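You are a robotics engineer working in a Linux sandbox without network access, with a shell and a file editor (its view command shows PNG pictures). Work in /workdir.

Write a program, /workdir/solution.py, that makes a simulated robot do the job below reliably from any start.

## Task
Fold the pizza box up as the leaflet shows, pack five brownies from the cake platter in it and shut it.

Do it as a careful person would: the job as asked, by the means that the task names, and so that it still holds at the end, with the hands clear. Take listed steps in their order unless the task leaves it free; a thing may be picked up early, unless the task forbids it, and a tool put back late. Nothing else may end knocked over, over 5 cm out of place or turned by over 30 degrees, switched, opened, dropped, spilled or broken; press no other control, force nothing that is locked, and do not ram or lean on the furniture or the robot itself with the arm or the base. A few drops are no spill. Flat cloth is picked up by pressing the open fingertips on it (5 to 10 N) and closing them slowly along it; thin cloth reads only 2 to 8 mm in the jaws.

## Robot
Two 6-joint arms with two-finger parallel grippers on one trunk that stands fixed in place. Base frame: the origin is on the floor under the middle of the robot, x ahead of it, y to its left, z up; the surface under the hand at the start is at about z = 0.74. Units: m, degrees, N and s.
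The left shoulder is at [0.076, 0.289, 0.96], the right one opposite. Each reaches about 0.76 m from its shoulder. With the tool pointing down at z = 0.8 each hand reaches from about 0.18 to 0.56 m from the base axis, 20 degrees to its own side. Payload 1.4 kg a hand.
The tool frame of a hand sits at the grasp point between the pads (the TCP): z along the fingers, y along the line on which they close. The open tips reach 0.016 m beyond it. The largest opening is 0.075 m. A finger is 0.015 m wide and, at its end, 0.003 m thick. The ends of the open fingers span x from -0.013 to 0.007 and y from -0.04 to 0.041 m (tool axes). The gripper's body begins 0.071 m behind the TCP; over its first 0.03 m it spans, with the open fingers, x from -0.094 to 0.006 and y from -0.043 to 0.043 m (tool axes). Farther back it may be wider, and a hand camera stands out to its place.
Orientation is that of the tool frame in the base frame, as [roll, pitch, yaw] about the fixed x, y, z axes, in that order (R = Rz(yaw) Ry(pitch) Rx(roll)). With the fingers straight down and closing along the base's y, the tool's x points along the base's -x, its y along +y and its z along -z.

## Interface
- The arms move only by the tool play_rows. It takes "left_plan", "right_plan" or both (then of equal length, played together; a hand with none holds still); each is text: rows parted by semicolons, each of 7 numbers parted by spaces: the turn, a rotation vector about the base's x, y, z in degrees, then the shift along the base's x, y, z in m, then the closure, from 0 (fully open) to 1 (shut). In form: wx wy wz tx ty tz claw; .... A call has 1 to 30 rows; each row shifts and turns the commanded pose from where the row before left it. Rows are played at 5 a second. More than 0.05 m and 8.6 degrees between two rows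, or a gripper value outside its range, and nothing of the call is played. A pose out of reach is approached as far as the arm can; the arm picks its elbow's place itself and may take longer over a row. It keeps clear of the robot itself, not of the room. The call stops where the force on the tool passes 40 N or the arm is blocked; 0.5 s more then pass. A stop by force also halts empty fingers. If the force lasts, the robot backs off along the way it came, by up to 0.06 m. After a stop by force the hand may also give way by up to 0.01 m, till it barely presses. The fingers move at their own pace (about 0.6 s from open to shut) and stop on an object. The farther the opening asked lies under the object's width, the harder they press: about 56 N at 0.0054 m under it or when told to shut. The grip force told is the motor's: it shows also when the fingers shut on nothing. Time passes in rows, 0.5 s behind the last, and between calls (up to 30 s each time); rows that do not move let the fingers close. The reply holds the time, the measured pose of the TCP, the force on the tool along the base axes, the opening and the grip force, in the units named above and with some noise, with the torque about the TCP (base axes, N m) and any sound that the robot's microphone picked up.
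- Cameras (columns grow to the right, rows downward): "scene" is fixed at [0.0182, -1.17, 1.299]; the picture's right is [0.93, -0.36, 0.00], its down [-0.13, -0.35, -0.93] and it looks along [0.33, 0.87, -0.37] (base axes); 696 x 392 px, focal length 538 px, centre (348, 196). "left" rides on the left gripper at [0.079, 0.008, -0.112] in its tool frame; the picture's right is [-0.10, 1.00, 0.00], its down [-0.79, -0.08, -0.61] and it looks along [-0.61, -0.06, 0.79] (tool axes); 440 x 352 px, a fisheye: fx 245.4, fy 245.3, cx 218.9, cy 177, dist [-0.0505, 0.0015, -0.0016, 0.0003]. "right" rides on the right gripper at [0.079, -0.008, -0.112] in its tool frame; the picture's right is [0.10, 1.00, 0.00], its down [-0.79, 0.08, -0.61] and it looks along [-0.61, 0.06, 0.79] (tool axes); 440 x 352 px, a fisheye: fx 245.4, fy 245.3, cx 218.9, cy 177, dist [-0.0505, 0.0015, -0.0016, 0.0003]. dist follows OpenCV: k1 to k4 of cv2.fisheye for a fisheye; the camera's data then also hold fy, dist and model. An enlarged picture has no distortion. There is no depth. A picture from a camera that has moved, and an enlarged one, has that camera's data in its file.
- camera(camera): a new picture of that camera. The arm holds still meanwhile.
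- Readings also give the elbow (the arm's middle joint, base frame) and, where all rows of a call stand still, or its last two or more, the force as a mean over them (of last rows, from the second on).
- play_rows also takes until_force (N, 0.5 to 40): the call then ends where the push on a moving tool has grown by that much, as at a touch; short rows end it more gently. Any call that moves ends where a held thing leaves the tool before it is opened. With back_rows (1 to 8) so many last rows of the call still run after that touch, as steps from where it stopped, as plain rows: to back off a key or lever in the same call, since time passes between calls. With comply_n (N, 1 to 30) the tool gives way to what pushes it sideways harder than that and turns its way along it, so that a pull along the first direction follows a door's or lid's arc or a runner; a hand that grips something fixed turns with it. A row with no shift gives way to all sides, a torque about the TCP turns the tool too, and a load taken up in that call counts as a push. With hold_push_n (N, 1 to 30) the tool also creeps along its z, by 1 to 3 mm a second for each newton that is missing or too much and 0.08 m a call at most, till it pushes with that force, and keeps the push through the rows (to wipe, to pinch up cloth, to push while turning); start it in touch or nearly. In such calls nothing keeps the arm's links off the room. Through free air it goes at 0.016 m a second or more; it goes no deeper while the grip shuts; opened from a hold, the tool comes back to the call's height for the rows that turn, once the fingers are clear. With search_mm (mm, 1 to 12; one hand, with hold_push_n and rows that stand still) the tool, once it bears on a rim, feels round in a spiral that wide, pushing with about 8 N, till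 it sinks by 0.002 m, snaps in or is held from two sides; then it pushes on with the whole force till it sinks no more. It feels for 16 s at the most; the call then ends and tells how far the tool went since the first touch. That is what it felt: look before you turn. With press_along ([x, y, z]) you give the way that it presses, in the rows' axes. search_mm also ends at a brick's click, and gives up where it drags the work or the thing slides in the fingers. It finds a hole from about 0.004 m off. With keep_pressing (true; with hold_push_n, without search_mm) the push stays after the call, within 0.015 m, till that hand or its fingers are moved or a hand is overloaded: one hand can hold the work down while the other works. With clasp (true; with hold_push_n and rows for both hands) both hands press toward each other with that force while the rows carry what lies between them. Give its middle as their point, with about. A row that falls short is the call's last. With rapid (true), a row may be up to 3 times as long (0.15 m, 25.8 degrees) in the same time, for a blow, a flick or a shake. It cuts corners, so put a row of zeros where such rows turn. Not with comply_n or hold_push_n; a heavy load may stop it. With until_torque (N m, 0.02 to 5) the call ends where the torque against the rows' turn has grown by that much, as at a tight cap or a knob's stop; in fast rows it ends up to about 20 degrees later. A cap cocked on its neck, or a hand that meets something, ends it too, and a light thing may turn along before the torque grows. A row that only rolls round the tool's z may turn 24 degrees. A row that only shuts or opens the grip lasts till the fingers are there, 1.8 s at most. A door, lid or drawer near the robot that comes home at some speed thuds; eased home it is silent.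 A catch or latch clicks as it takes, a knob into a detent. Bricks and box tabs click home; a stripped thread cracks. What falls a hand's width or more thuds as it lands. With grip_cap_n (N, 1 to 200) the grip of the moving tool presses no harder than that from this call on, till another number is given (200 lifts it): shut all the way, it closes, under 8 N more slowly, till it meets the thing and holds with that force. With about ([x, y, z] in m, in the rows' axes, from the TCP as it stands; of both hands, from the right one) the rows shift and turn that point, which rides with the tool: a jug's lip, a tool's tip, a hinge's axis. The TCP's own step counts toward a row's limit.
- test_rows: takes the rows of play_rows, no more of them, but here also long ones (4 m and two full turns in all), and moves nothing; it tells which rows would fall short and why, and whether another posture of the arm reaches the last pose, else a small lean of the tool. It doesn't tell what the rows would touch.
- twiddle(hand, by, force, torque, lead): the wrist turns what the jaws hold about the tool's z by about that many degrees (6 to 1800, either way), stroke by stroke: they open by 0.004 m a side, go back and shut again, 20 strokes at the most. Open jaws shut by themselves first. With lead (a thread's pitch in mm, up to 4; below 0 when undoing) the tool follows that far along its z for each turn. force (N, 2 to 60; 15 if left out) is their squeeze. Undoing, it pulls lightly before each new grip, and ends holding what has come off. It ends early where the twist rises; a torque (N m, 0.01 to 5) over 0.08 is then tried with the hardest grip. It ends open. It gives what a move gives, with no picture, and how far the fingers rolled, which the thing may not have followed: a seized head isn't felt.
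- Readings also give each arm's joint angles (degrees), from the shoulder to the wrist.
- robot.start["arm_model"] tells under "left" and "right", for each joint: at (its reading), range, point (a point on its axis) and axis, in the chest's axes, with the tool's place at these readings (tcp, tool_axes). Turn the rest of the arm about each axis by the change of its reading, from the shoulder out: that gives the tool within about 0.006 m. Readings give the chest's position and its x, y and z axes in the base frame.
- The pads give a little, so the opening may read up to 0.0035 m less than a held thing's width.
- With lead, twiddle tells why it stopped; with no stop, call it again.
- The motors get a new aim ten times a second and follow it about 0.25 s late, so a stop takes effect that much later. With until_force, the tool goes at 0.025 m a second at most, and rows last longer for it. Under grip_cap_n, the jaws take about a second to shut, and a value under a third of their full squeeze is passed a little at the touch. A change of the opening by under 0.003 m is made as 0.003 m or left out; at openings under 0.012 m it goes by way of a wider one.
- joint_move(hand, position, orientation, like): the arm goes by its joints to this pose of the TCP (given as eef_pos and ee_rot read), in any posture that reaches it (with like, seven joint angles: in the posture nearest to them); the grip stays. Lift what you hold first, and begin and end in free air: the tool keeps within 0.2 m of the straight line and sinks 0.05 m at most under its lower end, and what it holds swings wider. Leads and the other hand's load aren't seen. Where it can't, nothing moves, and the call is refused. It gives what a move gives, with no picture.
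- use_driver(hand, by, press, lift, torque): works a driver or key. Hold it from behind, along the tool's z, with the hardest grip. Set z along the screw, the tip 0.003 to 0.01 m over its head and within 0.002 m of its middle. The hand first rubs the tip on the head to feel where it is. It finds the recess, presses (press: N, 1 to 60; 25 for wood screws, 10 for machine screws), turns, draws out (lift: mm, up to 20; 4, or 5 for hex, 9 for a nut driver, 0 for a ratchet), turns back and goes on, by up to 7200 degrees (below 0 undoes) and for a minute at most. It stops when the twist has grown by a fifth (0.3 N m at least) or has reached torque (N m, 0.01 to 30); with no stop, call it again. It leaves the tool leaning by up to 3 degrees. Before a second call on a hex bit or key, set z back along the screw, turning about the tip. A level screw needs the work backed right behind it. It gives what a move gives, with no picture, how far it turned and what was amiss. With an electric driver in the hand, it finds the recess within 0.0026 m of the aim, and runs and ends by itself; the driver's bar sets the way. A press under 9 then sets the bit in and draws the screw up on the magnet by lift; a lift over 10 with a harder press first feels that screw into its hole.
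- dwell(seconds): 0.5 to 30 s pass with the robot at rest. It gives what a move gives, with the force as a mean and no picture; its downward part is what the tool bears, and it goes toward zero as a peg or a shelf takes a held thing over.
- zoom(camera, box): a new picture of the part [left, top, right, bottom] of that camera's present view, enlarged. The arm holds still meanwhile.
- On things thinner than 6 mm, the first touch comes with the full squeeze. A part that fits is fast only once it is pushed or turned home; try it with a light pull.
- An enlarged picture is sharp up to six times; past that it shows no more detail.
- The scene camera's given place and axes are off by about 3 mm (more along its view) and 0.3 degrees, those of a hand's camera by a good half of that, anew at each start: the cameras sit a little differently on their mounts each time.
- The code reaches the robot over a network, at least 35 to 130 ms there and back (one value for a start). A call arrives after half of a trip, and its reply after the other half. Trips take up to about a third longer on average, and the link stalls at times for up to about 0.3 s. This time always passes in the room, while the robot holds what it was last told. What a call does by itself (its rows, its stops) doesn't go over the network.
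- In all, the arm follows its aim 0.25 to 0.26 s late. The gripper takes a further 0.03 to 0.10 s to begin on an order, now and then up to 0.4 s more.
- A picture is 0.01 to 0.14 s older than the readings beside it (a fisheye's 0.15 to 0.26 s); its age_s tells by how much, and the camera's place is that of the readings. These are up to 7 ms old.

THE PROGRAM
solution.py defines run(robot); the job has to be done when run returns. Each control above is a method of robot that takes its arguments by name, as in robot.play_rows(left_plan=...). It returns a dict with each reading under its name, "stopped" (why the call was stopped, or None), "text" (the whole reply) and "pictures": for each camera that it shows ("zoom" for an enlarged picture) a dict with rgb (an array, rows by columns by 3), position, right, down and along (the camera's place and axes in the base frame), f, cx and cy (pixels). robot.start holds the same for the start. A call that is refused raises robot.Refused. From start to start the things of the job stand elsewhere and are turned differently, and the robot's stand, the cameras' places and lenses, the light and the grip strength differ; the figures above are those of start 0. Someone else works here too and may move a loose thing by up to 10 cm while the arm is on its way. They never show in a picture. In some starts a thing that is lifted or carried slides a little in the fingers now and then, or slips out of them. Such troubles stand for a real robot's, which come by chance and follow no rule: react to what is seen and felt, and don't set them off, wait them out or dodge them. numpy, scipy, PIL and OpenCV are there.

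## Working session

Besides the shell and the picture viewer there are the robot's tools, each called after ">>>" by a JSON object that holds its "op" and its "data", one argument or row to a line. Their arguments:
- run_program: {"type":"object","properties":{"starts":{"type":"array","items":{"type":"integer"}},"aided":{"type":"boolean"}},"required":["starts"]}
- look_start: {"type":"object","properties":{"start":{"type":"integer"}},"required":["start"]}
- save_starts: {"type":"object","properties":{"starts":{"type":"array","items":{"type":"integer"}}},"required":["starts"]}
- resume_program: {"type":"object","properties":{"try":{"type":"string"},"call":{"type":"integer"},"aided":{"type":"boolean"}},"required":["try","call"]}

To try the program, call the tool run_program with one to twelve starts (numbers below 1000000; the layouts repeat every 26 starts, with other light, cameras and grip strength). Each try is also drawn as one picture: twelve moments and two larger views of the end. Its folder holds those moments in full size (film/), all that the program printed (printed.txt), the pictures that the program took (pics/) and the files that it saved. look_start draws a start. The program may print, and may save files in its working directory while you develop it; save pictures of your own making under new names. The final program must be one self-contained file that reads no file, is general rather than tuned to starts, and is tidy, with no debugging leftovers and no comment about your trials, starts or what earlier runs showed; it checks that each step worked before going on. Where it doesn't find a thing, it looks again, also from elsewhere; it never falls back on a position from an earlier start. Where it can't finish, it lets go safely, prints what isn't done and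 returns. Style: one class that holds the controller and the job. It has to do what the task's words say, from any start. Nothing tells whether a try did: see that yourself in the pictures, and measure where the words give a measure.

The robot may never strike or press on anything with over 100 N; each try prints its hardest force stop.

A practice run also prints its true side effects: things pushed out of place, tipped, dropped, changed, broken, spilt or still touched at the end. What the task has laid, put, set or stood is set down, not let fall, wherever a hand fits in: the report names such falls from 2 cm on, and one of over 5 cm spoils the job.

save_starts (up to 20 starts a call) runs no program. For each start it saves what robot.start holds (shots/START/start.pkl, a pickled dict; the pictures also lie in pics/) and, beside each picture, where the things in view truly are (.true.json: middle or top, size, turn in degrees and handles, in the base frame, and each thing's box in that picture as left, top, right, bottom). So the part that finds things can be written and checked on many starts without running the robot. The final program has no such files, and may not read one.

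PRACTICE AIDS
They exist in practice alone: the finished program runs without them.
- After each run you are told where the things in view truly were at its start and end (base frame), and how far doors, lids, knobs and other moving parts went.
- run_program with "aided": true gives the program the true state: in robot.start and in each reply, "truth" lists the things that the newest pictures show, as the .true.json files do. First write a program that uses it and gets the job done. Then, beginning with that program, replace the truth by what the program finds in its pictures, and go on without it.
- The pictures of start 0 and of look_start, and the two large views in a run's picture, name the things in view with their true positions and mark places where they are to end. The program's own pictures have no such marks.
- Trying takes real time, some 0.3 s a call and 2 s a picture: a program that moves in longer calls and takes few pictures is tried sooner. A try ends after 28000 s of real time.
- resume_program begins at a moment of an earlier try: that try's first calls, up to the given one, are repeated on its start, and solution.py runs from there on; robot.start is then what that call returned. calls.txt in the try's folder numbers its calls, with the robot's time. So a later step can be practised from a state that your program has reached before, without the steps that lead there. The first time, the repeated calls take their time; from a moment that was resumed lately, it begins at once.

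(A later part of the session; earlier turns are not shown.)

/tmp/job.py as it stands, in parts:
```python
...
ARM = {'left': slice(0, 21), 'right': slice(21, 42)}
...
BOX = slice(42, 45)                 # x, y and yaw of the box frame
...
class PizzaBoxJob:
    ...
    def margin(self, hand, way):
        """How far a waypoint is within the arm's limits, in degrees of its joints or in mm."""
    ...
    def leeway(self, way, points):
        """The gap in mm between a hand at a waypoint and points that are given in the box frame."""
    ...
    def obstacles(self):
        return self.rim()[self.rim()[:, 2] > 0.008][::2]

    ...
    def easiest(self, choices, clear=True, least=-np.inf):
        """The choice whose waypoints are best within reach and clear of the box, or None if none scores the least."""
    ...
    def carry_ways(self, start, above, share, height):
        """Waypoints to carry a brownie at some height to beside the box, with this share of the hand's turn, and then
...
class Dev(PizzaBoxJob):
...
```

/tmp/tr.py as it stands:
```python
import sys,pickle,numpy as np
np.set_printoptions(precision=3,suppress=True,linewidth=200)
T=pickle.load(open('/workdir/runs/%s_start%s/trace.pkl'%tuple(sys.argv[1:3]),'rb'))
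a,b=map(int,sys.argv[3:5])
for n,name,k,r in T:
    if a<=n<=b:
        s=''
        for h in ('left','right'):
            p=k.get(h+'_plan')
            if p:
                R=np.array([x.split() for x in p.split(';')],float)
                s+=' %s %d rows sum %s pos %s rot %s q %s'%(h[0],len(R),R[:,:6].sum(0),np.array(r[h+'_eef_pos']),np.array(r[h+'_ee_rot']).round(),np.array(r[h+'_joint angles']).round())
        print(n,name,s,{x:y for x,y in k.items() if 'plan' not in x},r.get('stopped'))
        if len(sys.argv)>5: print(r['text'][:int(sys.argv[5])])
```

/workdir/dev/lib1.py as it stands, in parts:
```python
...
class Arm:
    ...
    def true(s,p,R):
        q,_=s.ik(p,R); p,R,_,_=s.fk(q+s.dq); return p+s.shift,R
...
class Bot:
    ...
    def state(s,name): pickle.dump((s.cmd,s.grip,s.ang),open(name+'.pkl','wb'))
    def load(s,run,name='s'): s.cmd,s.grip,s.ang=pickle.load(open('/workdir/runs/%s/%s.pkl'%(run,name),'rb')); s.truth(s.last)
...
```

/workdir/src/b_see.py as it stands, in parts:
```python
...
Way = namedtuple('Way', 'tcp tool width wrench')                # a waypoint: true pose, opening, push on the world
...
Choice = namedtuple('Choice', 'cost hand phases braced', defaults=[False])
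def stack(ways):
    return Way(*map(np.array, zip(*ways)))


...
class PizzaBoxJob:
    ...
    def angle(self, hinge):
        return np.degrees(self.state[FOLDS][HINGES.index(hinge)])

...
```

```bash
cd /workdir; cat > /tmp/stops.py <<'E'
import sys,pickle,glob,re,numpy as np
for run in sys.argv[1:]:
  for d in sorted(glob.glob('/workdir/runs/%s_start*'%run)):
    try: T=pickle.load(open(d+'/trace.pkl','rb'))
    except Exception: continue
    names={}
    for l in open(d+'/log.txt'):
        m=re.match(r'#(\d+) (\w+)',l)
        if m: names[int(m.group(1))]=m.group(2)
    for n,name,k,r in T:
        s=r.get('stopped')
        if s and 'held thing' not in s:
            h='left' if '(left' in s else 'right'
            print(d[-11:],n,names.get(n),h[0],'el',round(r[h+'_joint angles'][3]),'rapid' if k.get('rapid') else '', re.sub(r'; the comm.*|\(the read.*','',s)[8:120])
E
python3 /tmp/stops.py 094 095 096 | grep -v "roll\|lock\|press_wal\|thrust" | cut -c1-170; python3 /tmp/tr.py 096 64 320 321 900 | cut -c1-500
```

```text
094_start29 245 t544 l el 137  in row 1 (left hand): the force on the tool passed its limit at 44 N 
095_start52 215 None l el 70  in row 1 (left hand): the force on the tool passed its limit at 41 N 
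095_start52 218 None l el 70  in row 1 (left hand): the force on the tool passed its limit at 41 N 
095_start52 221 None l el 71  in row 1 (left hand): the force on the tool passed its limit at 41 N 
095_start52 285 t649 l el 137  in row 1 (left hand): the force on the tool passed its limit at 51 N 
095_start53 192 None r el 106  in row 4 (right hand): the force on the tool passed its limit at 40 N 
095_start53 199 None l el 77  in row 1 (left hand): the force on the tool passed its limit at 43 N 
095_start53 202 None l el 77  in row 1 (left hand): the force on the tool passed its limit at 42 N 
095_start53 205 None l el 77  in row 1 (left hand): the force on the tool passed its limit at 43 N 
095_start53 270 t604 l el 138  in row 1 (left hand): the force on the tool passed its limit at 48 N 
095_start54 176 None l el 76  in row 1 (left hand): the force on the tool passed its limit at 44 N 
095_start54 179 None l el 76  in row 1 (left hand): the force on the tool passed its limit at 46 N 
095_start54 182 None l el 76  in row 1 (left hand): the force on the tool passed its limit at 46 N 
095_start54 185 None l el 76  in row 1 (left hand): the force on the tool passed its limit at 45 N 
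095_start54 191 None l el 76  in row 1 (left hand): the force on the tool passed its limit at 46 N 
095_start54 194 None l el 77  in row 1 (left hand): the force on the tool passed its limit at 46 N 
095_start54 255 t557 l el 129  in row 1 (left hand): the force on the tool passed its limit at 57 N 
095_start55 172 None l el 72  in row 1 (left hand): the force on the tool passed its limit at 41 N 
095_start55 175 None l el 72  in row 1 (left hand): the force on the tool passed its limit at 43 N 
095_start55 178 None l el 73  in row 1 (left hand): the force on the tool passed its limit at 41 N 
095_start55 247 t540 l el 137  in row 1 (left hand): the force on the tool passed its limit at 48 N 
095_start56 66 t123 l el 58  in row 5 (left hand): the force on the tool passed its limit at 40 N 
095_start56 209 None l el 71  in row 1 (left hand): the force on the tool passed its limit at 42 N 
095_start56 212 None l el 72  in row 1 (left hand): the force on the tool passed its limit at 43 N 
095_start56 215 None l el 71  in row 1 (left hand): the force on the tool passed its limit at 43 N 
095_start56 278 t609 l el 116  in row 1 (left hand): the force on the tool passed its limit at 52 N 
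095_start57 175 None l el 72  in row 1 (left hand): the force on the tool passed its limit at 43 N 
095_start57 178 None l el 72  in row 1 (left hand): the force on the tool passed its limit at 42 N 
095_start57 244 t538 l el 138  in row 1 (left hand): the force on the tool passed its limit at 51 N 
095_start58 213 None l el 93  in row 1 (left hand): the force on the tool passed its limit at 44 N 
095_start58 216 None l el 92  in row 1 (left hand): the force on the tool passed its limit at 48 N 
095_start58 285 t622 l el 137  in row 1 (left hand): the force on the tool passed its limit at 46 N 
095_start59 191 None l el 71  in row 1 (left hand): the force on the tool passed its limit at 41 N 
095_start59 194 None l el 70  in row 1 (left hand): the force on the tool passed its limit at 41 N 
095_start59 267 t596 l el 118  in row 1 (left hand): the force on the tool passed its limit at 48 N 
095_start60 203 None l el 90  in row 1 (left hand): the force on the tool passed its limit at 46 N 
095_start60 206 None l el 90  in row 1 (left hand): the force on the tool passed its limit at 48 N 
095_start60 209 None l el 89  in row 1 (left hand): the force on the tool passed its limit at 49 N 
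095_start60 212 None l el 90  in row 1 (left hand): the force on the tool passed its limit at 48 N 
095_start60 218 None l el 90  in row 1 (left hand): the force on the tool passed its limit at 50 N 
095_start60 221 None l el 90  in row 2 (left hand): the force on the tool passed its limit at 48 N 
095_start60 293 t626 l el 132  in row 1 (left hand): the force on the tool passed its limit at 57 N 
095_start61 187 None l el 72  in row 1 (left hand): the force on the tool passed its limit at 42 N 
095_start61 190 None l el 72  in row 1 (left hand): the force on the tool passed its limit at 42 N 
095_start61 193 None l el 71  in row 1 (left hand): the force on the tool passed its limit at 42 N 
095_start61 264 t574 l el 131  in row 1 (left hand): the force on the tool passed its limit at 52 N 
095_start62 180 None r el 108  in row 4 (right hand): the force on the tool passed its limit at 40 N 
095_start62 188 None l el 72  in row 1 (left hand): the force on the tool passed its limit at 41 N 
095_start62 191 None l el 72  in row 1 (left hand): the force on the tool passed its limit at 42 N 
095_start62 253 t565 l el 120  in row 1 (left hand): the force on the tool passed its limit at 47 N 
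096_start64 221 None l el 79  in row 1 (left hand): the force on the tool passed its limit at 40 N 
096_start64 224 None l el 79  in row 1 (left hand): the force on the tool passed its limit at 44 N 
096_start64 295 t628 l el 136  in row 1 (left hand): the force on the tool passed its limit at 57 N 
096_start64 321 t672 r el 36  in row 2 (right hand): the force on the tool passed its limit at 40 N 
096_start64 322 t673 r el 35  in row 4 (right hand): the force on the tool passed its limit at 40 N 
096_start64 323 t674 r el 35  in row 4 (right hand): the force on the tool passed its limit at 40 N 
096_start65 29 t41 r el 118  in row 2 (right hand): the force on the tool passed its limit at 40 N 
096_start65 317 t673 l el 105  in row 1 (left hand): the force on the tool passed its limit at 42 N 
096_start66 199 None l el 71  in row 1 (left hand): the force on the tool passed its limit at 44 N 
096_start66 202 None l el 70  in row 1 (left hand): the force on the tool passed its limit at 42 N 
096_start66 205 None l el 70  in row 1 (left hand): the force on the tool passed its limit at 43 N 
096_start66 269 t576 l el 129  in row 1 (left hand): the force on the tool passed its limit at 52 N 
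096_start67 197 None l el 71  in row 1 (left hand): the force on the tool passed its limit at 42 N 
096_start67 200 None l el 72  in row 1 (left hand): the force on the tool passed its limit at 41 N 
096_start67 262 t588 l el 131  in row 1 (left hand): the force on the tool passed its limit at 50 N 
096_start68 226 None l el 73  in row 1 (left hand): the force on the tool passed its limit at 42 N 
096_start68 229 None l el 73  in row 1 (left hand): the force on the tool passed its limit at 41 N 
096_start68 232 None l el 74  in row 1 (left hand): the force on the tool passed its limit at 40 N 
096_start68 238 None l el 74  in row 1 (left hand): the force on the tool passed its limit at 42 N 
096_start68 241 None l el 73  in row 1 (left hand): the force on the tool passed its limit at 42 N 
096_start68 244 None l el 74  in row 1 (left hand): the force on the tool passed its limit at 40 N 
096_start68 247 None l el 73  in row 1 (left hand): the force on the tool passed its limit at 41 N 
096_start68 318 t672 l el 139  in row 1 (left hand): the force on the tool passed its limit at 52 N 
096_start69 80 t143 r el 53  in row 5 (right hand): the force on the tool passed its limit at 40 N 
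096_start69 224 None l el 72  in row 1 (left hand): the force on the tool passed its limit at 43 N 
096_start69 227 None l el 72  in row 1 (left hand): the force on the tool passed its limit at 45 N 
096_start69 289 t629 l el 134  in row 1 (left hand): the force on the tool passed its limit at 46 N 
096_start70 74 t145 r el 107  in row 11 (right hand): the force on the tool passed its limit at 40 N 
096_start70 234 None l el 77  in row 1 (left hand): the force on the tool passed its limit at 41 N 
096_start70 304 t652 l el 139  in row 1 (left hand): the force on the tool passed its limit at 52 N 
096_start71 181 None l el 73  in row 1 (left hand): the force on the tool passed its limit at 42 N 
096_start71 184 None l el 73  in row 1 (left hand): the force on the tool passed its limit at 42 N 
096_start71 249 t530 l el 138  in row 1 (left hand): the force on the tool passed its limit at 54 N 
096_start73 77 t150 l el 54  in row 6 (left hand): the force on the tool passed its limit at 40 N 
096_start73 89 t174 l el 56  in row 5 (left hand): the force on the tool passed its limit at 40 N 
096_start73 237 None l el 75  in row 1 (left hand): the force on the tool passed its limit at 43 N 
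096_start73 240 None l el 75  in row 1 (left hand): the force on the tool passed its limit at 42 N 
096_start73 243 None l el 75  in row 1 (left hand): the force on the tool passed its limit at 42 N 
096_start73 305 t652 l el 119  in row 1 (left hand): the force on the tool passed its limit at 49 N 
096_start74 197 None l el 83  in row 1 (left hand): the force on the tool passed its limit at 41 N 
096_start74 200 None l el 83  in row 1 (left hand): the force on the tool passed its limit at 45 N 
096_start74 203 None l el 83  in row 2 (left hand): the force on the tool passed its limit at 44 N 
096_start74 271 t585 l el 138  in row 1 (left hand): the force on the tool passed its limit at 46 N 
096_start75 184 None l el 69  in row 1 (left hand): the force on the tool passed its limit at 43 N 
096_start75 187 None l el 70  in row 1 (left hand): the force on the tool passed its limit at 42 N 
096_start75 256 t572 l el 117  in row 1 (left hand): the force on the tool passed its limit at 51 N 
096_start76 197 None l el 74  in row 1 (left hand): the force on the tool passed its limit at 41 N 
096_start76 200 None l el 74  in row 1 (left hand): the force on the tool passed its limit at 44 N 
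096_start76 203 None l el 74  in row 1 (left hand): the force on the tool passed its limit at 43 N 
096_start76 267 t583 l el 118  in row 1 (left hand): the force on the tool passed its limit at 48 N 
320 play_rows  r 8 rows sum [-1.351  2.059 22.878 -0.113  0.198 -0.007] pos [0.458 0.098 0.8  ] rot [ 180.   20. -159.] q [46. 72.  0. 32. 57. 98. 23.] {} stopped in row 8 (right hand): the arm was blocked (hand on something outside); the commanded pose is now the measured one
time_s: 670.5
left_eef_pos: [0.3133, 0.4611, 0.9856]
left_ee_rot: [-179.4, 2.3, -175.0]
left_contact_force: [0.0, -0.6, -0.2]
left_ft_torque: [-0.03, 0.02, 0.0]
left_grip_width: 0.0752
left_gripper_force: 0.1
left_joint angles: [-29.8, 13.2, 0.0, 88.2, 76.7, 88.5, -24.7]
left_elbow: [0.1301, 0.3399, 1.217]
right_eef_pos: [0.4575, 0.0981, 0.7999]
right_ee_rot: [179.8, 20.5, -158.9]
right_contact_force: [-4.4, -6.0, 4.3]
right_ft_torque: [0.06, 0.15, -0.01]
right_grip_width: 0.0436
right_gripper_force: 2.6
right_joint angles: [45.7, 71.8, 0.0, 32.3, 57.0, 98.2, 23.2]
right_elbow: [0.2489, -0.106, 1.0428]
right joints allow a turn about the tool's z of: [90.0, -140.0]
chest position: [-0.0002, 0.0, 0.96]
chest axes: [[1.0, 0.0, 0.0001], [0.0, 1.0, 0.0], [-0.0001, 0.0, 1.0]]
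stops so far: 7, the hardest at 57 N
stopped in row 8 (right hand): the arm was blocked (hand on something outside); t
321 play_rows  r 5 rows sum [ 3.206 -2.039  1.873 -0.003  0.015  0.066] pos [0.449 0.092 0.792] rot [-180.   18. -159.] q [46. 71.  0. 36. 57. 98. 24.] {} stopped in row 2 (right hand): the force on the tool passed its limit at 40 N (the readings are from after the stop); the commanded pose is now the measured one
time_s: 671.6
left_eef_pos: [0.3133, 0.4611, 0.9856]
left_ee_rot: [-179.4, 2.3, -175.0]
left_contact_force: [-0.5, -0.4, 0.0]
left_ft_torque: [-0.01, -0.02, 0.0]
left_grip_width: 0.0752
left_gripper_force: 0.1
left_joint angles: [-29.8, 13.2, 0.0, 88.2, 76.7, 88.5, -24.7]
left_elbow: [0.1301, 0.3399, 1.217]
right_eef_pos: [0.4494, 0.0917, 0.7921]
right_ee_rot: [-179.6, 18.5, -159.0]
right_contact_force: [-0.9, -1.1, 2.7]
right_ft_torque: [0.03, 0.06, 0.0]
right_grip_width: 0.0436
right_gripper_force: 2.3
right_joint angles: [45.7, 70.8, 0.0, 35.7, 56.7, 98.0, 23.6]
right_elbow: [0.2481, -0.1068, 1.0471]
right hand out of reach, approached as far as the arm can: row 1 (row 1: the arm can't take that pose from this posture; short by 0.006 m and 0.0 degrees)
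right joints allow a turn about the tool's z of: [90.0, -140.0]
chest position: [-0.0001, 0.0, 0.96]
chest axes: [[1.0, 0.0, 0.0], [0.
```

```bash
cd /workdir; sed -n 1,215p src/a_head.py
```

```text
"""Fold a pizza box from its flat blank, pack five brownies in it and shut it.

Frames: "base" is the robot's frame. The "box" frame sits on the table under the middle of the box's floor,
with X across the box (away from the robot), Y toward its front wall and Z up. Lengths are in m, forces in N,
angles in degrees except in the arm's joints and in the estimator's state, which are in radians.
"""
import re
from collections import namedtuple
from functools import partial
from itertools import product

import cv2
import numpy as np
from scipy.ndimage import center_of_mass, map_coordinates
from scipy.spatial.transform import Rotation

HANDS = ('left', 'right')
OTHER = {'left': 'right', 'right': 'left'}
SIDE = {'left': 1, 'right': -1}
EYE = X, Y, Z = np.eye(3)
SKEW = np.cross(EYE, EYE[:, None]).reshape(3, 9)
TABLE = 0.74
CARD = 0.003
OPEN = 0.075
TIP = np.array([-0.001, 0, 0.016])      # between the fingers' ends, in the tool frame
HEEL = np.array([-0.094, 0, -0.071])    # the corner of the gripper's body that is opposite to the camera
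FINGER = np.array([[x, y, z] for z, xs, ys in ((0.018, (-0.012, 0.009), (-0.002, 0.005)), (-0.06, (-0.06, 0.009), (-0.002, 0.025)))
                   for x in xs for y in ys])          # the corners of a wedge that holds a finger
NONE = np.zeros(3)


# ---------------------------------------------------------------- rotations

def vec(*values):
    return np.array(values, float)


def spin(rotvec):
    """Rotation matrix of a rotation vector in radians. Like the functions of the arms, it also takes stacks."""
    angle = np.sqrt(np.square(rotvec).sum(-1))[..., None, None] + 1e-12
    skew = (rotvec @ SKEW).reshape(*angle.shape[:-2], 3, 3) / angle
    return EYE + np.sin(angle) * skew + (1 - np.cos(angle)) * (skew @ skew)


def turn(axis, degrees):
    return spin(np.radians(degrees)[..., None] * axis)


def apply(matrix, vector):
    return (matrix @ vector[..., None])[..., 0]


def undo(matrix):
    return np.swapaxes(matrix, -1, -2)


def cross(a, b):
    a, b = np.asarray(a), np.asarray(b)
    return a[..., [1, 2, 0]] * b[..., [2, 0, 1]] - a[..., [2, 0, 1]] * b[..., [1, 2, 0]]


def rotvec_of(matrix):
    return Rotation.from_matrix(matrix).as_rotvec()


def cos(degrees):
    return np.cos(np.radians(degrees))


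def sin(degrees):
    return np.sin(np.radians(degrees))


def attitude(yaw=0, pitch=0, roll=0):
    """Tool pointing down. At yaw 0 it closes along Y, with its camera toward -X; pitch swings the tips to +X."""
    return turn(Z, yaw) @ turn(Y, -pitch) @ turn(X, roll) @ np.diag([-1.0, 1.0, -1.0])


# ---------------------------------------------------------------- the arms

UPPER_ARM, FOREARM, WRIST, ELBOW_BEND = 0.264, 0.25224, 0.074, np.radians(13.76)
WRIST_TO_TCP = vec(0.044, 0, 0.1663)
JOINT_RANGE = np.radians([[-148, 148], [-88, 118], [2, 175], [-88, 88], [-88, 88], [-118, 118]])
STIFFNESS = vec(80, 80, 80, 10, 10, 10)                    # of the motors, N m / rad
BORNE = np.triu(np.ones((6, 6))) * vec(0, 1.5, 1.0, 0.45, 0.4, 0.8)      # the links' masses that each joint bears
FLEX = 0.07                                                # of the links, as a share of the motors' give
MOST_STRAIN = 0.084                                        # a command farther from the tool counts as a blocked arm
FRICTION_LAG = np.radians([0.23, 0.6, 0.36, 0.28, 0.35, 0.28])
# The robot keeps the commanded hand (these points of it, in the tool frame) away from a ledge of its trunk.
HULL = np.array([[x, side * y, z] for side in (-1, 1) for x, y, z in (
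    (0.004, 0.04, 0.012), (0.004, 0.05, -0.03), (-0.035, 0.054, -0.029), (-0.093, 0.06, -0.063), (0.004, 0.061, -0.058),
    (-0.092, 0.023, -0.095), (0.004, 0.035, -0.104), (0.042, 0.003, -0.135), (0.097, 0.002, -0.124), (-0.052, 0.036, -0.203))])
LEDGE = vec(0, 0, 0.8295), vec(0.144, 1, 0.0255)           # its middle and half size
COLUMN = vec(0, 0, -0.03), vec(0.05, 0.06, 0.09)           # the same for the foot of each arm, from its root
POLE = vec(-0.055, 0)                                      # an upright between the arms
LEDGE_GAP = 0.024


def outside(points, middle, half):
    """How far points are from a box."""
    x, y, z = (np.abs(points[..., k] - middle[..., k]) - half[..., k] for k in range(3))
    return np.sqrt(sum(np.maximum(part, 0) ** 2 for part in (x, y, z))) + np.minimum(np.maximum(np.maximum(x, y), z), 0)


def finger_faces(width):
    """The wedge that holds both fingers, in the tool frame: outward normals and their distances."""
    normals = np.array([[0, 0, 1], [1, 0, 0], [-1, 0, 0.6], [0, 1, 0.2], [0, -1, 0.2], [0, 0, -1]])
    lengths = np.linalg.norm(normals, axis=1)
    return normals / lengths[:, None], vec(0.016, 0.007, 0.0196, width / 2 + 0.0062, width / 2 + 0.0062, 0.071) / lengths


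def forward(root, q):
    """TCP position and orientation, Jacobian, the joints' torque from the arm's weight, and spots on the forearm."""
    q = np.moveaxis(q, -1, 0)[..., None]
    swing = spin(q[0] * Z)
    outward, across, up = swing[..., 0], swing[..., 1], swing[..., 2]
    shoulder = root + 0.02 * outward
    elbow = shoulder + UPPER_ARM * (np.sin(q[1]) * outward + np.cos(q[1]) * Z)
    slope = q[1] + q[2] - ELBOW_BEND
    wrist = elbow + FOREARM * (np.sin(slope) * outward + np.cos(slope) * Z)
    link = swing @ spin((q[1] + q[2] + q[3]) * Y)
    centre = wrist + WRIST * link[..., 2]
    tool = link @ spin(q[4] * X) @ spin(q[5] * Z)
    tcp = centre + tool @ WRIST_TO_TCP
    points = np.stack([shoulder - 0.02 * outward, shoulder, elbow, wrist, centre, centre], -2)
    axes = np.stack([up, across, across, across, link[..., 0], tool[..., 2]], -2)
    jacobian = undo(np.concatenate([cross(axes, tcp[..., None, :] - points), axes], -1))
    middles = np.stack([shoulder, (shoulder + elbow) / 2, (elbow + wrist) / 2, centre, centre, (centre + tcp) / 2], -2)
    moments = BORNE @ middles - BORNE.sum(1)[:, None] * points
    forearm = np.stack([wrist + share * (elbow - wrist) for share in (0, 0.2, 0.44)], -2)
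    return tcp, tool, jacobian, (cross(moments, -9.8 * Z) * axes).sum(-1), forearm


def inverse(root, tcp, tool):
    """Joint angles for a TCP pose, and how many m of reach are to spare."""
    x, y, z = np.moveaxis(tcp - tool @ WRIST_TO_TCP - root, -1, 0)
    swing = np.arctan2(y, x)
    local = spin(-swing[..., None] * Z) @ tool
    pitch = np.arctan2(local[..., 0, 2], local[..., 2, 2]) % (2 * np.pi)
    out, up = np.hypot(x, y) - 0.02 - WRIST * np.sin(pitch), z - WRIST * np.cos(pitch)
    bend = np.arccos(np.clip((out ** 2 + up ** 2 - UPPER_ARM ** 2 - FOREARM ** 2) / (2 * UPPER_ARM * FOREARM), -1, 1))
    shoulder = np.arctan2(out, up) - np.arctan2(FOREARM * np.sin(bend), UPPER_ARM + FOREARM * np.cos(bend))
    elbow = bend + ELBOW_BEND
    q = np.stack([swing, shoulder, elbow, pitch - shoulder - elbow, -np.arcsin(np.clip(local[..., 1, 2], -1, 1)),
                  np.arctan2(local[..., 1, 0], local[..., 1, 1])], -1)
    return q, UPPER_ARM + FOREARM - np.hypot(out, up)


# ---------------------------------------------------------------- the blank

Panel = namedtuple('Panel', 'parent hinge outward outline')


def make_panels():
    """The blank's panels as it lies flat, parents before their children."""
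    def both(*half):
        return list(half) + [(-x, y) for x, y in half[::-1]]

    panels = {
        'floor': (None, (0, 0), (0, 1), both((0.0964, 0.1015), (0.0964, -0.1015))),
        'front wall': ('floor', (0, 0.1015), (0, 1), both((0.098, 0.1525), (0.098, 0.1015))),
        'wall top': ('front wall', (0, 0.1525), (0, 1), both((0.094, 0.1593), (0.094, 0.1525))),
        'inner wall': ('wall top', (0, 0.1593), (0, 1), both(
            (0.035, 0.2075), (0.037, 0.2105), (0.07, 0.2105), (0.072, 0.2075), (0.094, 0.2075), (0.094, 0.1593))),
        'back wall': ('floor', (0, -0.1015), (0, -1), both((0.097, -0.1015), (0.097, -0.1525))),
        'lid': ('back wall', (0, -0.1525), (0, -1), both((0.0935, -0.1525), (0.0935, -0.3457))),
        'flap': ('lid', (0, -0.3457), (0, -1), both((0.088, -0.3457), (0.076, -0.3887))),
    }
    for side, k in (('far', 1), ('near', -1)):
        for name, parent, hinge, outward, outline in (
                ('side', 'floor', (0.0964, 0), (1, 0),
                 [(0.0964, 0.099), (0.148, 0.099), (0.148, -0.099), (0.0964, -0.099)]),
                ('front ear', side + ' side', (0.123, 0.098), (0, 1),
                 [(0.0995, 0.098), (0.0995, 0.1597), (0.136, 0.1597), (0.146, 0.14), (0.146, 0.098)]),
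                ('back ear', side + ' side', (0.123, -0.098), (0, -1),
                 [(0.0995, -0.098), (0.0995, -0.157), (0.136, -0.157), (0.146, -0.137), (0.146, -0.098)]),
                ('wing', 'lid', (0.092, -0.265), (1, 0),
                 [(0.092, -0.159), (0.101, -0.1605), (0.109, -0.1655), (0.118, -0.1745), (0.1275, -0.1885),
                  (0.1355, -0.205), (0.1355, -0.322), (0.092, -0.34)])):
            panels[side + ' ' + name] = (parent, (k * hinge[0], hinge[1]), (k * outward[0], outward[1]),
                                         [(k * x, y) for x, y in outline])
    return {name: Panel(parent, vec(*hinge, 0), vec(*outward, 0), np.c_[outline, np.zeros(len(outline))])
            for name, (parent, hinge, outward, outline) in panels.items()}


def make_rim(spacing=0.005):
    """Points along all the panels' edges: panel number, place, direction along and out of the edge."""
    rim = []
    for number, panel in enumerate(PANELS.values()):
        corners = panel.outline
        sense = np.sign(cross(corners, np.roll(corners, -1, 0)).sum())
        for a, b in zip(corners, np.roll(corners, -1, 0)):
            length = np.linalg.norm(b - a)
            count, along = int(length / spacing), (b - a) / length
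            rim += [(number, a + (b - a) * (i + 0.5) / count, along, sense * cross(along, Z)) for i in range(count)]
    return [np.array(column) for column in zip(*rim)]


def make_stencils():
    """Each panel's shape on a grid of 1 mm, with the flat blank's origin at (400, 400)."""
    stencils = np.zeros((len(PANELS), 800, 800), np.uint8)
    for stencil, panel in zip(stencils, PANELS.values()):
        cv2.fillPoly(stencil, [np.round(panel.outline[:, :2] * 1000 + 400).astype(np.int32)], 1)
    return stencils.astype(bool)


def hangs_on(name, hinge):
    return name is not None and (name == hinge or hangs_on(PANELS[name].parent, hinge))


PANELS = make_panels()
NAMES = list(PANELS)
HINGES = NAMES[1:]
SIDES = ('far side', 'near side')
EARS = ('far back ear', 'near back ear', 'far front ear', 'near front ear')
```

```bash
cd /workdir; python3 /tmp/stops.py 093 094 095 096 | grep "blocked" | cut -c1-170; cat /tmp/pc.py; cat /tmp/e.py; cat dev/mk.sh; sed -n 1,200p dev/dev*.py 2>/dev/null | head -150; ls dev
```

```text
095_start52 212 None l el 71  in row 1 (left hand): the arm was blocked
095_start53 196 None l el 78  in row 1 (left hand): the arm was blocked
095_start54 187 None l el 76  in row 11 (left hand): the arm was blocked (hand on something outside)
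095_start55 180 None l el 73  in row 10 (left hand): the arm was blocked (hand on something outside)
095_start57 172 None l el 72  in row 1 (left hand): the arm was blocked
095_start59 188 None l el 71  in row 1 (left hand): the arm was blocked
095_start61 384 None r el 109  in row 5 (right hand): the arm was blocked (forearm on something outside)
095_start61 386 None r el 114  in row 3 (right hand): the arm was blocked
095_start61 388 None r el 116  in row 3 (right hand): the arm was blocked (forearm on something outside)
095_start62 185 None l el 72  in row 1 (left hand): the arm was blocked
096_start64 226 None l el 79  in row 11 (left hand): the arm was blocked (hand on something outside)
096_start64 262 None r el 122  in row 27 (right hand): the arm was blocked
096_start64 308 t653 r el 52 rapid in row 8 (right hand): the arm was blocked
096_start64 320 t670 r el 32  in row 8 (right hand): the arm was blocked (hand on something outside)
096_start65 240 None l el 65  in row 1 (left hand): the arm was blocked
096_start65 243 None l el 63  in row 1 (left hand): the arm was blocked
096_start65 246 None l el 63  in row 1 (left hand): the arm was blocked
096_start65 249 None l el 63  in row 1 (left hand): the arm was blocked (hand on something outside)
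096_start66 196 None l el 71  in row 1 (left hand): the arm was blocked
096_start67 194 None l el 72  in row 1 (left hand): the arm was blocked
096_start68 223 None l el 74  in row 1 (left hand): the arm was blocked
096_start69 229 None l el 72  in row 10 (left hand): the arm was blocked (hand on something outside)
096_start70 231 None l el 78  in row 1 (left hand): the arm was blocked
096_start70 237 None l el 78  in row 1 (left hand): the arm was blocked (hand on something outside)
096_start71 178 None l el 74  in row 1 (left hand): the arm was blocked
096_start73 234 None l el 76  in row 1 (left hand): the arm was blocked
096_start75 181 None l el 71  in row 1 (left hand): the arm was blocked
096_start75 189 None l el 70  in row 9 (left hand): the arm was blocked (hand on something outside)
096_start76 205 None l el 74  in row 9 (left hand): the arm was blocked (hand on something outside)
import sys,json,glob,os; sys.path.insert(0,'/workdir/dev')
from ov import *
def shots(run,st):
    """(call, hand, job, picture) for each camera call"""
    d='/workdir/runs/%s_start%s/'%(run,st)
    T=pickle.load(open(d+'trace.pkl','rb')); S=[pickle.loads(v) for v in pickle.load(open(d+'snaps.pkl','rb')).values()]
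    C=[(n,k['camera'],r) for n,name,k,r in T if name=='camera']
    F=sorted(f for f in glob.glob(d+'pics/*.png') if 'scene' not in f); F=F[len(F)-len(C):]
    for (n,h,r),f in zip(C,F):
        s=max((s for s in S if s['n']<n),key=lambda s:s['n'],default=None)
        if s is None or h not in s['gain']: continue
        j=Dev.__new__(Dev); j.__dict__.update(s); j.aim={a:Way(*w) for a,w in s['aim'].items()}; j.out=sys.stdout
        p={k:np.array(v) if isinstance(v,list) else v for k,v in json.load(open(f[:-4]+'.json')).items()}
        p['rgb']=np.clip(cv2.imread(f)[...,::-1]*j.gain[h],0,255).astype(np.uint8)
        yield n,h,j,p
class Exp(Dev):
    def FINGERTIP(s, h): return -s.width(h) / 2 * Y * (h == 'left' and s.stage == 4)
    def roll(s):
        s.rolls = getattr(s, 'rolls', 0) + 1
        if s.rolls > 3: raise GiveUp('three rolls failed')
        r = super().roll(); s.mark('roll'); return r
def run(robot): main(robot, lambda j: j.go(), retire=True, cls=Exp)
#!/bin/bash
cd /workdir; cat src/[a-y]_*.py dev/wrap.py $1 > solution.py; cp solution.py /tmp/job.py; python3 -m py_compile solution.py && rm -rf __pycache__
arm_arm.pkl
cal1.pkl
cal1.py
cal2.py
cal20.pkl
cal3.py
ev.py
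exp0.py
fake.py
flap.py
kin0.py
ko.py
ko2.py
ko3.py
leaflet.png
lg.sh
lib0.py
lib1.py
lib2.py
mk.sh
mont.py
old
ov.py
pin.py
pin2.py
pinch0.py
pst.py
pw.py
rep
rv.py
show.py
snap.py
stat.py
stitch.py
strokes.py
sub.py
tab.py
top.png
trace.py
v3.py
vev.py
vis0.py
wl.py
wrap.py
```

```bash
cd /tmp; cat > /tmp/cy.py <<'E'
from pc import *
def snapj(run,st,n):
    d='/workdir/runs/%s_start%s/'%(run,st)
    S=[pickle.loads(v) for v in pickle.load(open(d+'snaps.pkl','rb')).values()]
    s=max((s for s in S if s['n']<=n),key=lambda s:s['n'])
    j=Dev.__new__(Dev); j.__dict__.update(s); j.aim={a:Way(*w) for a,w in s['aim'].items()}; j.out=sys.stdout
    return j
if __name__=='__main__':
    j=snapj('096',64,319); print(j.n, j.state[BOX], j.angle('back wall'), j.angle('lid'), j.state[ARM['right']].round(3))
    hand='right'
    choice=j.easiest([Choice(0.2*abs(p-26)+0.1*p,hand,partial(j.place_ways,h,p,0,j.SLOTS[0])) for h,p in product((90,-90),range(0,46,5))])
    print(choice.phases.args[:3])
    above=choice.phases()[0]; start=j.aim[hand]._replace(width=above.width)
    rim=j.obstacles()
    for share,height in product(np.linspace(0,1,5),(0.045,0.065,0.09,0.12,0.16)):
        w=stack(j.carry_ways(start,above,share,height))
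        print(share,height,j.margin(hand,w).round(),j.leeway(w,rim).round())
E
python3 cy.py; cd /workdir; grep -n "def obstacles" -A14 src/b_see.py
```

```text
319 [0.3 0.1 0. ] 24.000000000000004 0.0 [-0.  -0.   0.   0.2 -0.  -0.   0.   0.   0.   0.   0.   0.   0.   0.  -0.   0.   0.  -0.   0.  -0.   0. ]
(90, 10, 0)
0.0 0.045 [ 26.  24.  16.   3. -15. -25.  -9.  12.  28.  38.] [31. 35. 55. 71. 54. 64. 30. 31. 31. 33.]
0.0 0.065 [ 22.  20.  12.  -1. -19. -25.  -9.  12.  28.  38.] [43. 53. 73. 75. 59. 64. 30. 31. 31. 33.]
0.0 0.09 [ 16.  13.   6.  -9. -25. -25.  -9.  12.  28.  38.] [62. 75. 94. 81. 64. 64. 30. 31. 31. 33.]
0.0 0.12 [  7.   4.  -3. -16. -33. -33. -12.   8.  26.  38.] [ 89. 103. 101.  88.  71.  71.  49.  44.  39.  33.]
0.0 0.16 [ -9. -10. -17. -30. -47. -47. -21.   2.  23.  38.] [127. 128. 109.  97.  88.  88.  76.  63.  47.  33.]
0.25 0.045 [ 26.  23.  16.   3. -15. -25.  -9.  12.  28.  38.] [31. 32. 46. 54. 35. 45. 30. 31. 31. 33.]
0.25 0.065 [ 22.  19.  12.  -1. -19. -25.  -9.  12.  28.  38.] [43. 49. 64. 59. 40. 45. 30. 31. 31. 33.]
0.25 0.09 [ 16.  13.   5.  -9. -25. -25.  -9.  12.  28.  38.] [62. 71. 86. 64. 45. 45. 30. 31. 31. 33.]
0.25 0.12 [  7.   4.  -3. -16. -33. -33. -12.   7.  26.  38.] [89. 99. 92. 71. 55. 55. 50. 44. 38. 33.]
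0.25 0.16 [ -9. -10. -18. -30. -47. -47. -22.   1.  23.  38.] [127. 127. 101.  88.  89.  89.  75.  62.  46.  33.]
0.5 0.045 [ 26.  23.  15.   1. -17. -27.  -9.  10.  27.  38.] [31. 30. 38. 45. 30. 39. 30. 31. 32. 33.]
0.5 0.065 [ 22.  19.  11.  -3. -21. -27.  -9.  10.  27.  38.] [43. 46. 56. 49. 34. 39. 30. 31. 32. 33.]
0.5 0.09 [ 16.  13.   5.  -9. -27. -27.  -9.  10.  27.  38.] [62. 68. 75. 55. 39. 39. 30. 31. 32. 33.]
0.5 0.12 [  7.   4.  -9. -17. -35. -35. -14.   6.  25.  38.] [89. 95. 81. 61. 55. 55. 49. 44. 38. 33.]
0.5 0.16 [ -9. -11. -18. -31. -48. -48. -24.  -0.  22.  38.] [127. 117.  90.  89.  89.  89.  76.  62.  47.  33.]
0.75 0.045 [ 26.  22.  13.  -1. -20. -30. -10.   9.  26.  38.] [31. 30. 37. 40. 27. 36. 31. 31. 32. 33.]
0.75 0.065 [ 22.  18.   9.  -9. -24. -30. -10.   9.  26.  38.] [43. 44. 53. 45. 31. 36. 31. 31. 32. 33.]
0.75 0.09 [ 16.  12.   3. -11. -30. -30. -10.   9.  26.  38.] [62. 65. 74. 50. 36. 36. 31. 31. 32. 33.]
0.75 0.12 [  7.   3.  -9. -20. -38. -38. -16.   4.  24.  38.] [89. 92. 80. 56. 57. 57. 51. 44. 38. 33.]
0.75 0.16 [ -9. -11. -20. -33. -51. -51. -26.  -2.  21.  38.] [127. 116.  90.  92.  91.  91.  77.  62.  47.  33.]
1.0 0.045 [ 26.  21.  11.  -9. -25. -34. -13.   6.  25.  38.] [31. 31. 38. 48. 36. 45. 31. 31. 31. 33.]
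1.0 0.065 [ 22.  17.   7.  -9. -28. -34. -13.   6.  25.  38.] [43. 44. 55. 52. 40. 45. 31. 31. 31. 33.]
1.0 0.09 [ 16.  11.   1. -14. -34. -34. -13.   6.  25.  38.] [62. 64. 70. 57. 45. 45. 31. 31. 31. 33.]
1.0 0.12 [  7.   2.  -9. -23. -42. -42. -20.   2.  23.  38.] [89. 91. 86. 63. 57. 57. 51. 44. 39. 33.]
1.0 0.16 [ -9. -12. -22. -36. -56. -56. -29.  -9.  20.  38.] [127. 116. 100.  98.  96.  96.  79.  62.  47.  33.]
```

```bash
cd /workdir; python3 - <<'E'
import json,glob,collections
for s in range(26):
    things={}
    for f in glob.glob('shots/%d/**/*.true.json'%s,recursive=True):
        d=json.load(open(f)); d=d if isinstance(d,list) else d.get('things',d)
        for t in d:
            if 'pizza' in t['name'] or 'brownie' in t['name'] or 'platter' in t['name'] or 'leaflet' in t['name']: continue
            things[t['name']]=t
    print(s,[(n,[round(v,2) for v in (t.get('middle') or t.get('top'))],[round(v,2) for v in t.get('size',[])]) for n,t in things.items()])
E
cat /tmp/ctr.py
```

```text
0 []
1 []
2 []
3 []
4 []
5 []
6 []
7 []
8 []
9 []
10 []
11 []
12 []
13 []
14 []
15 []
16 []
17 []
18 []
19 []
20 []
21 []
22 []
23 []
24 []
25 []
from pc import *
np.set_printoptions(precision=3)
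root0=vec(.06,-.3,.96)
def gap(p,R,root=root0):
    q=inverse(root,p,R)[0]; f=forward(root,q); c=p-R@WRIST_TO_TCP; lx=f[2][3:,4]
    box=vec(.84,-1,.45),vec(.5,.51,.45); m=c-.075*lx
    return min(outside(np.array([*f[4],c,m]),*box).min()-.037,outside(p+HULL@R.T,*box).min()),m
def poses(run,st,hand='right'):
    T=pickle.load(open('/workdir/runs/%s_start%s/trace.pkl'%(run,st),'rb'))
    for n,name,k,r in T:
        if hand+'_eef_pos' not in r: continue
        p=np.array(r[hand+'_eef_pos']); R=Rotation.from_euler('xyz',r[hand+'_ee_rot'],degrees=True).as_matrix(); P=[(p,R)]
        if hand+'_plan' in k and not r['stopped']:
            for row in k[hand+'_plan'].split(';')[::-1]:
                v=np.array(row.split(),float); P.append((P[-1][0]-v[3:6],spin(-np.radians(v[:3]))@P[-1][1]))
        for p,R in P: yield n,p,R
if __name__=='__main__':
  run=sys.argv[1]
  for d in sorted(glob.glob('/workdir/runs/%s_*'%run)):
    st=int(d.split('start')[1]); L=open(d+'/log.txt').read(); W=dict(re.findall(r'#(\d+) t\d+ (\w+):',L)); G={}
    for n,p,R in poses(run,st):
        g,m=gap(p,R); w=W.get(str(n),'?'); G[w]=min(G.get(w,(999,)),(round(g*1e3),n))
    print(st,' '.join('%s:%d@%d'%(k,*v) for k,v in G.items() if v[0]<40))
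```

```bash
cd /workdir; ls shots | head -50 | tr '\n' ' '; ls shots/200 shots/0 2>/dev/null; ls pics | head -5; find . -name "*.true.json" | head -3; find . -name "*.true.json" | wc -l
```

```text
0 1 10 11 12 13 14 15 16 17 18 19 2 20 200 201 202 203 204 205 206 207 208 209 21 210 211 212 213 214 215 216 217 218 219 22 23 24 25 3 4 5 6 7 8 9 shots/0:
pics
start.pkl

shots/200:
pics
start.pkl
./shots/219/pics/000_scene.true.json
./shots/219/pics/000_right.true.json
./shots/219/pics/000_left.true.json
138
```

```bash
cd /workdir; head -c 700 shots/19/pics/000_scene.true.json; echo; python3 - <<'E'
import json,glob,collections
for s in range(26):
    things={}
    for f in glob.glob('shots/%d/pics/*.true.json'%s):
        d=json.load(open(f))
        if isinstance(d,dict): d=[v for v in d.values() if isinstance(v,list)][0]
        for t in d:
            if any(w in t['name'] for w in ('pizza','brownie','platter','leaflet')): continue
            things[t['name']]=t
    print(s,list(things))
E
```

```text
{"time_s": 0.0, "things": [{"name": "pizza box", "centre": [0.327, -0.082, 0.741], "size": [0.193, 0.203, 0.003], "yaw": 174.0, "tilt": 0, "foot_top_z": [0.74, 0.743], "box": [296, 177, 392, 246]}, {"name": "brownie", "centre": [0.566, -0.122, 0.757], "size": [0.048, 0.048, 0.02], "yaw": -88.0, "tilt": 0, "foot_top_z": [0.747, 0.767], "box": [413, 175, 437, 194]}, {"name": "pizza box inside", "top": [0.327, -0.084, 0.743], "size": [0.166, 0.166], "yaw": 174.0}, {"name": "brownie", "centre": [0.565, -0.2, 0.757], "size": [0.048, 0.048, 0.02], "yaw": -87.0, "tilt": 0, "foot_top_z": [0.747, 0.767], "box": [430, 191, 456, 212]}, {"name": "brownie", "centre": [0.566, 0.11, 0.757], "size": [0.048,
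0 []
1 []
2 []
3 []
4 []
5 []
6 []
7 []
8 []
9 []
10 []
11 []
12 []
13 []
14 []
15 []
16 []
17 []
18 []
19 []
20 []
21 []
22 []
23 []
24 []
25 []
```

```bash
cd /workdir; python3 - <<'E'
import json,cv2,numpy as np
ims=[]
for s in range(26):
    im=cv2.imread('shots/%d/pics/000_scene.png'%s); c=json.load(open('shots/%d/pics/000_scene.json'%s))
    P=lambda p:(int(c['cx']+c['f']*(np.array(p)-c['position'])@c['right']/((np.array(p)-c['position'])@c['along'])),int(c['cy']+c['f']*(np.array(p)-c['position'])@c['down']/((np.array(p)-c['position'])@c['along'])))
    cv2.polylines(im,[np.array([P([x,y,0.74]) for x,y in ((0.2,-0.15),(0.46,-0.15),(0.46,-0.48),(0.2,-0.48))])],True,(255,0,255),2)
    im=cv2.resize(im[120:392,230:696],None,fx=.6,fy=.6); cv2.putText(im,str(s),(5,20),0,.7,(0,255,255),2); ims.append(im)
ims+=[ims[0]*0]*4
cv2.imwrite('/tmp/a.png',np.vstack([np.hstack(ims[i:i+5]) for i in range(0,30,5)]))
E
```

```text
(no output)
```

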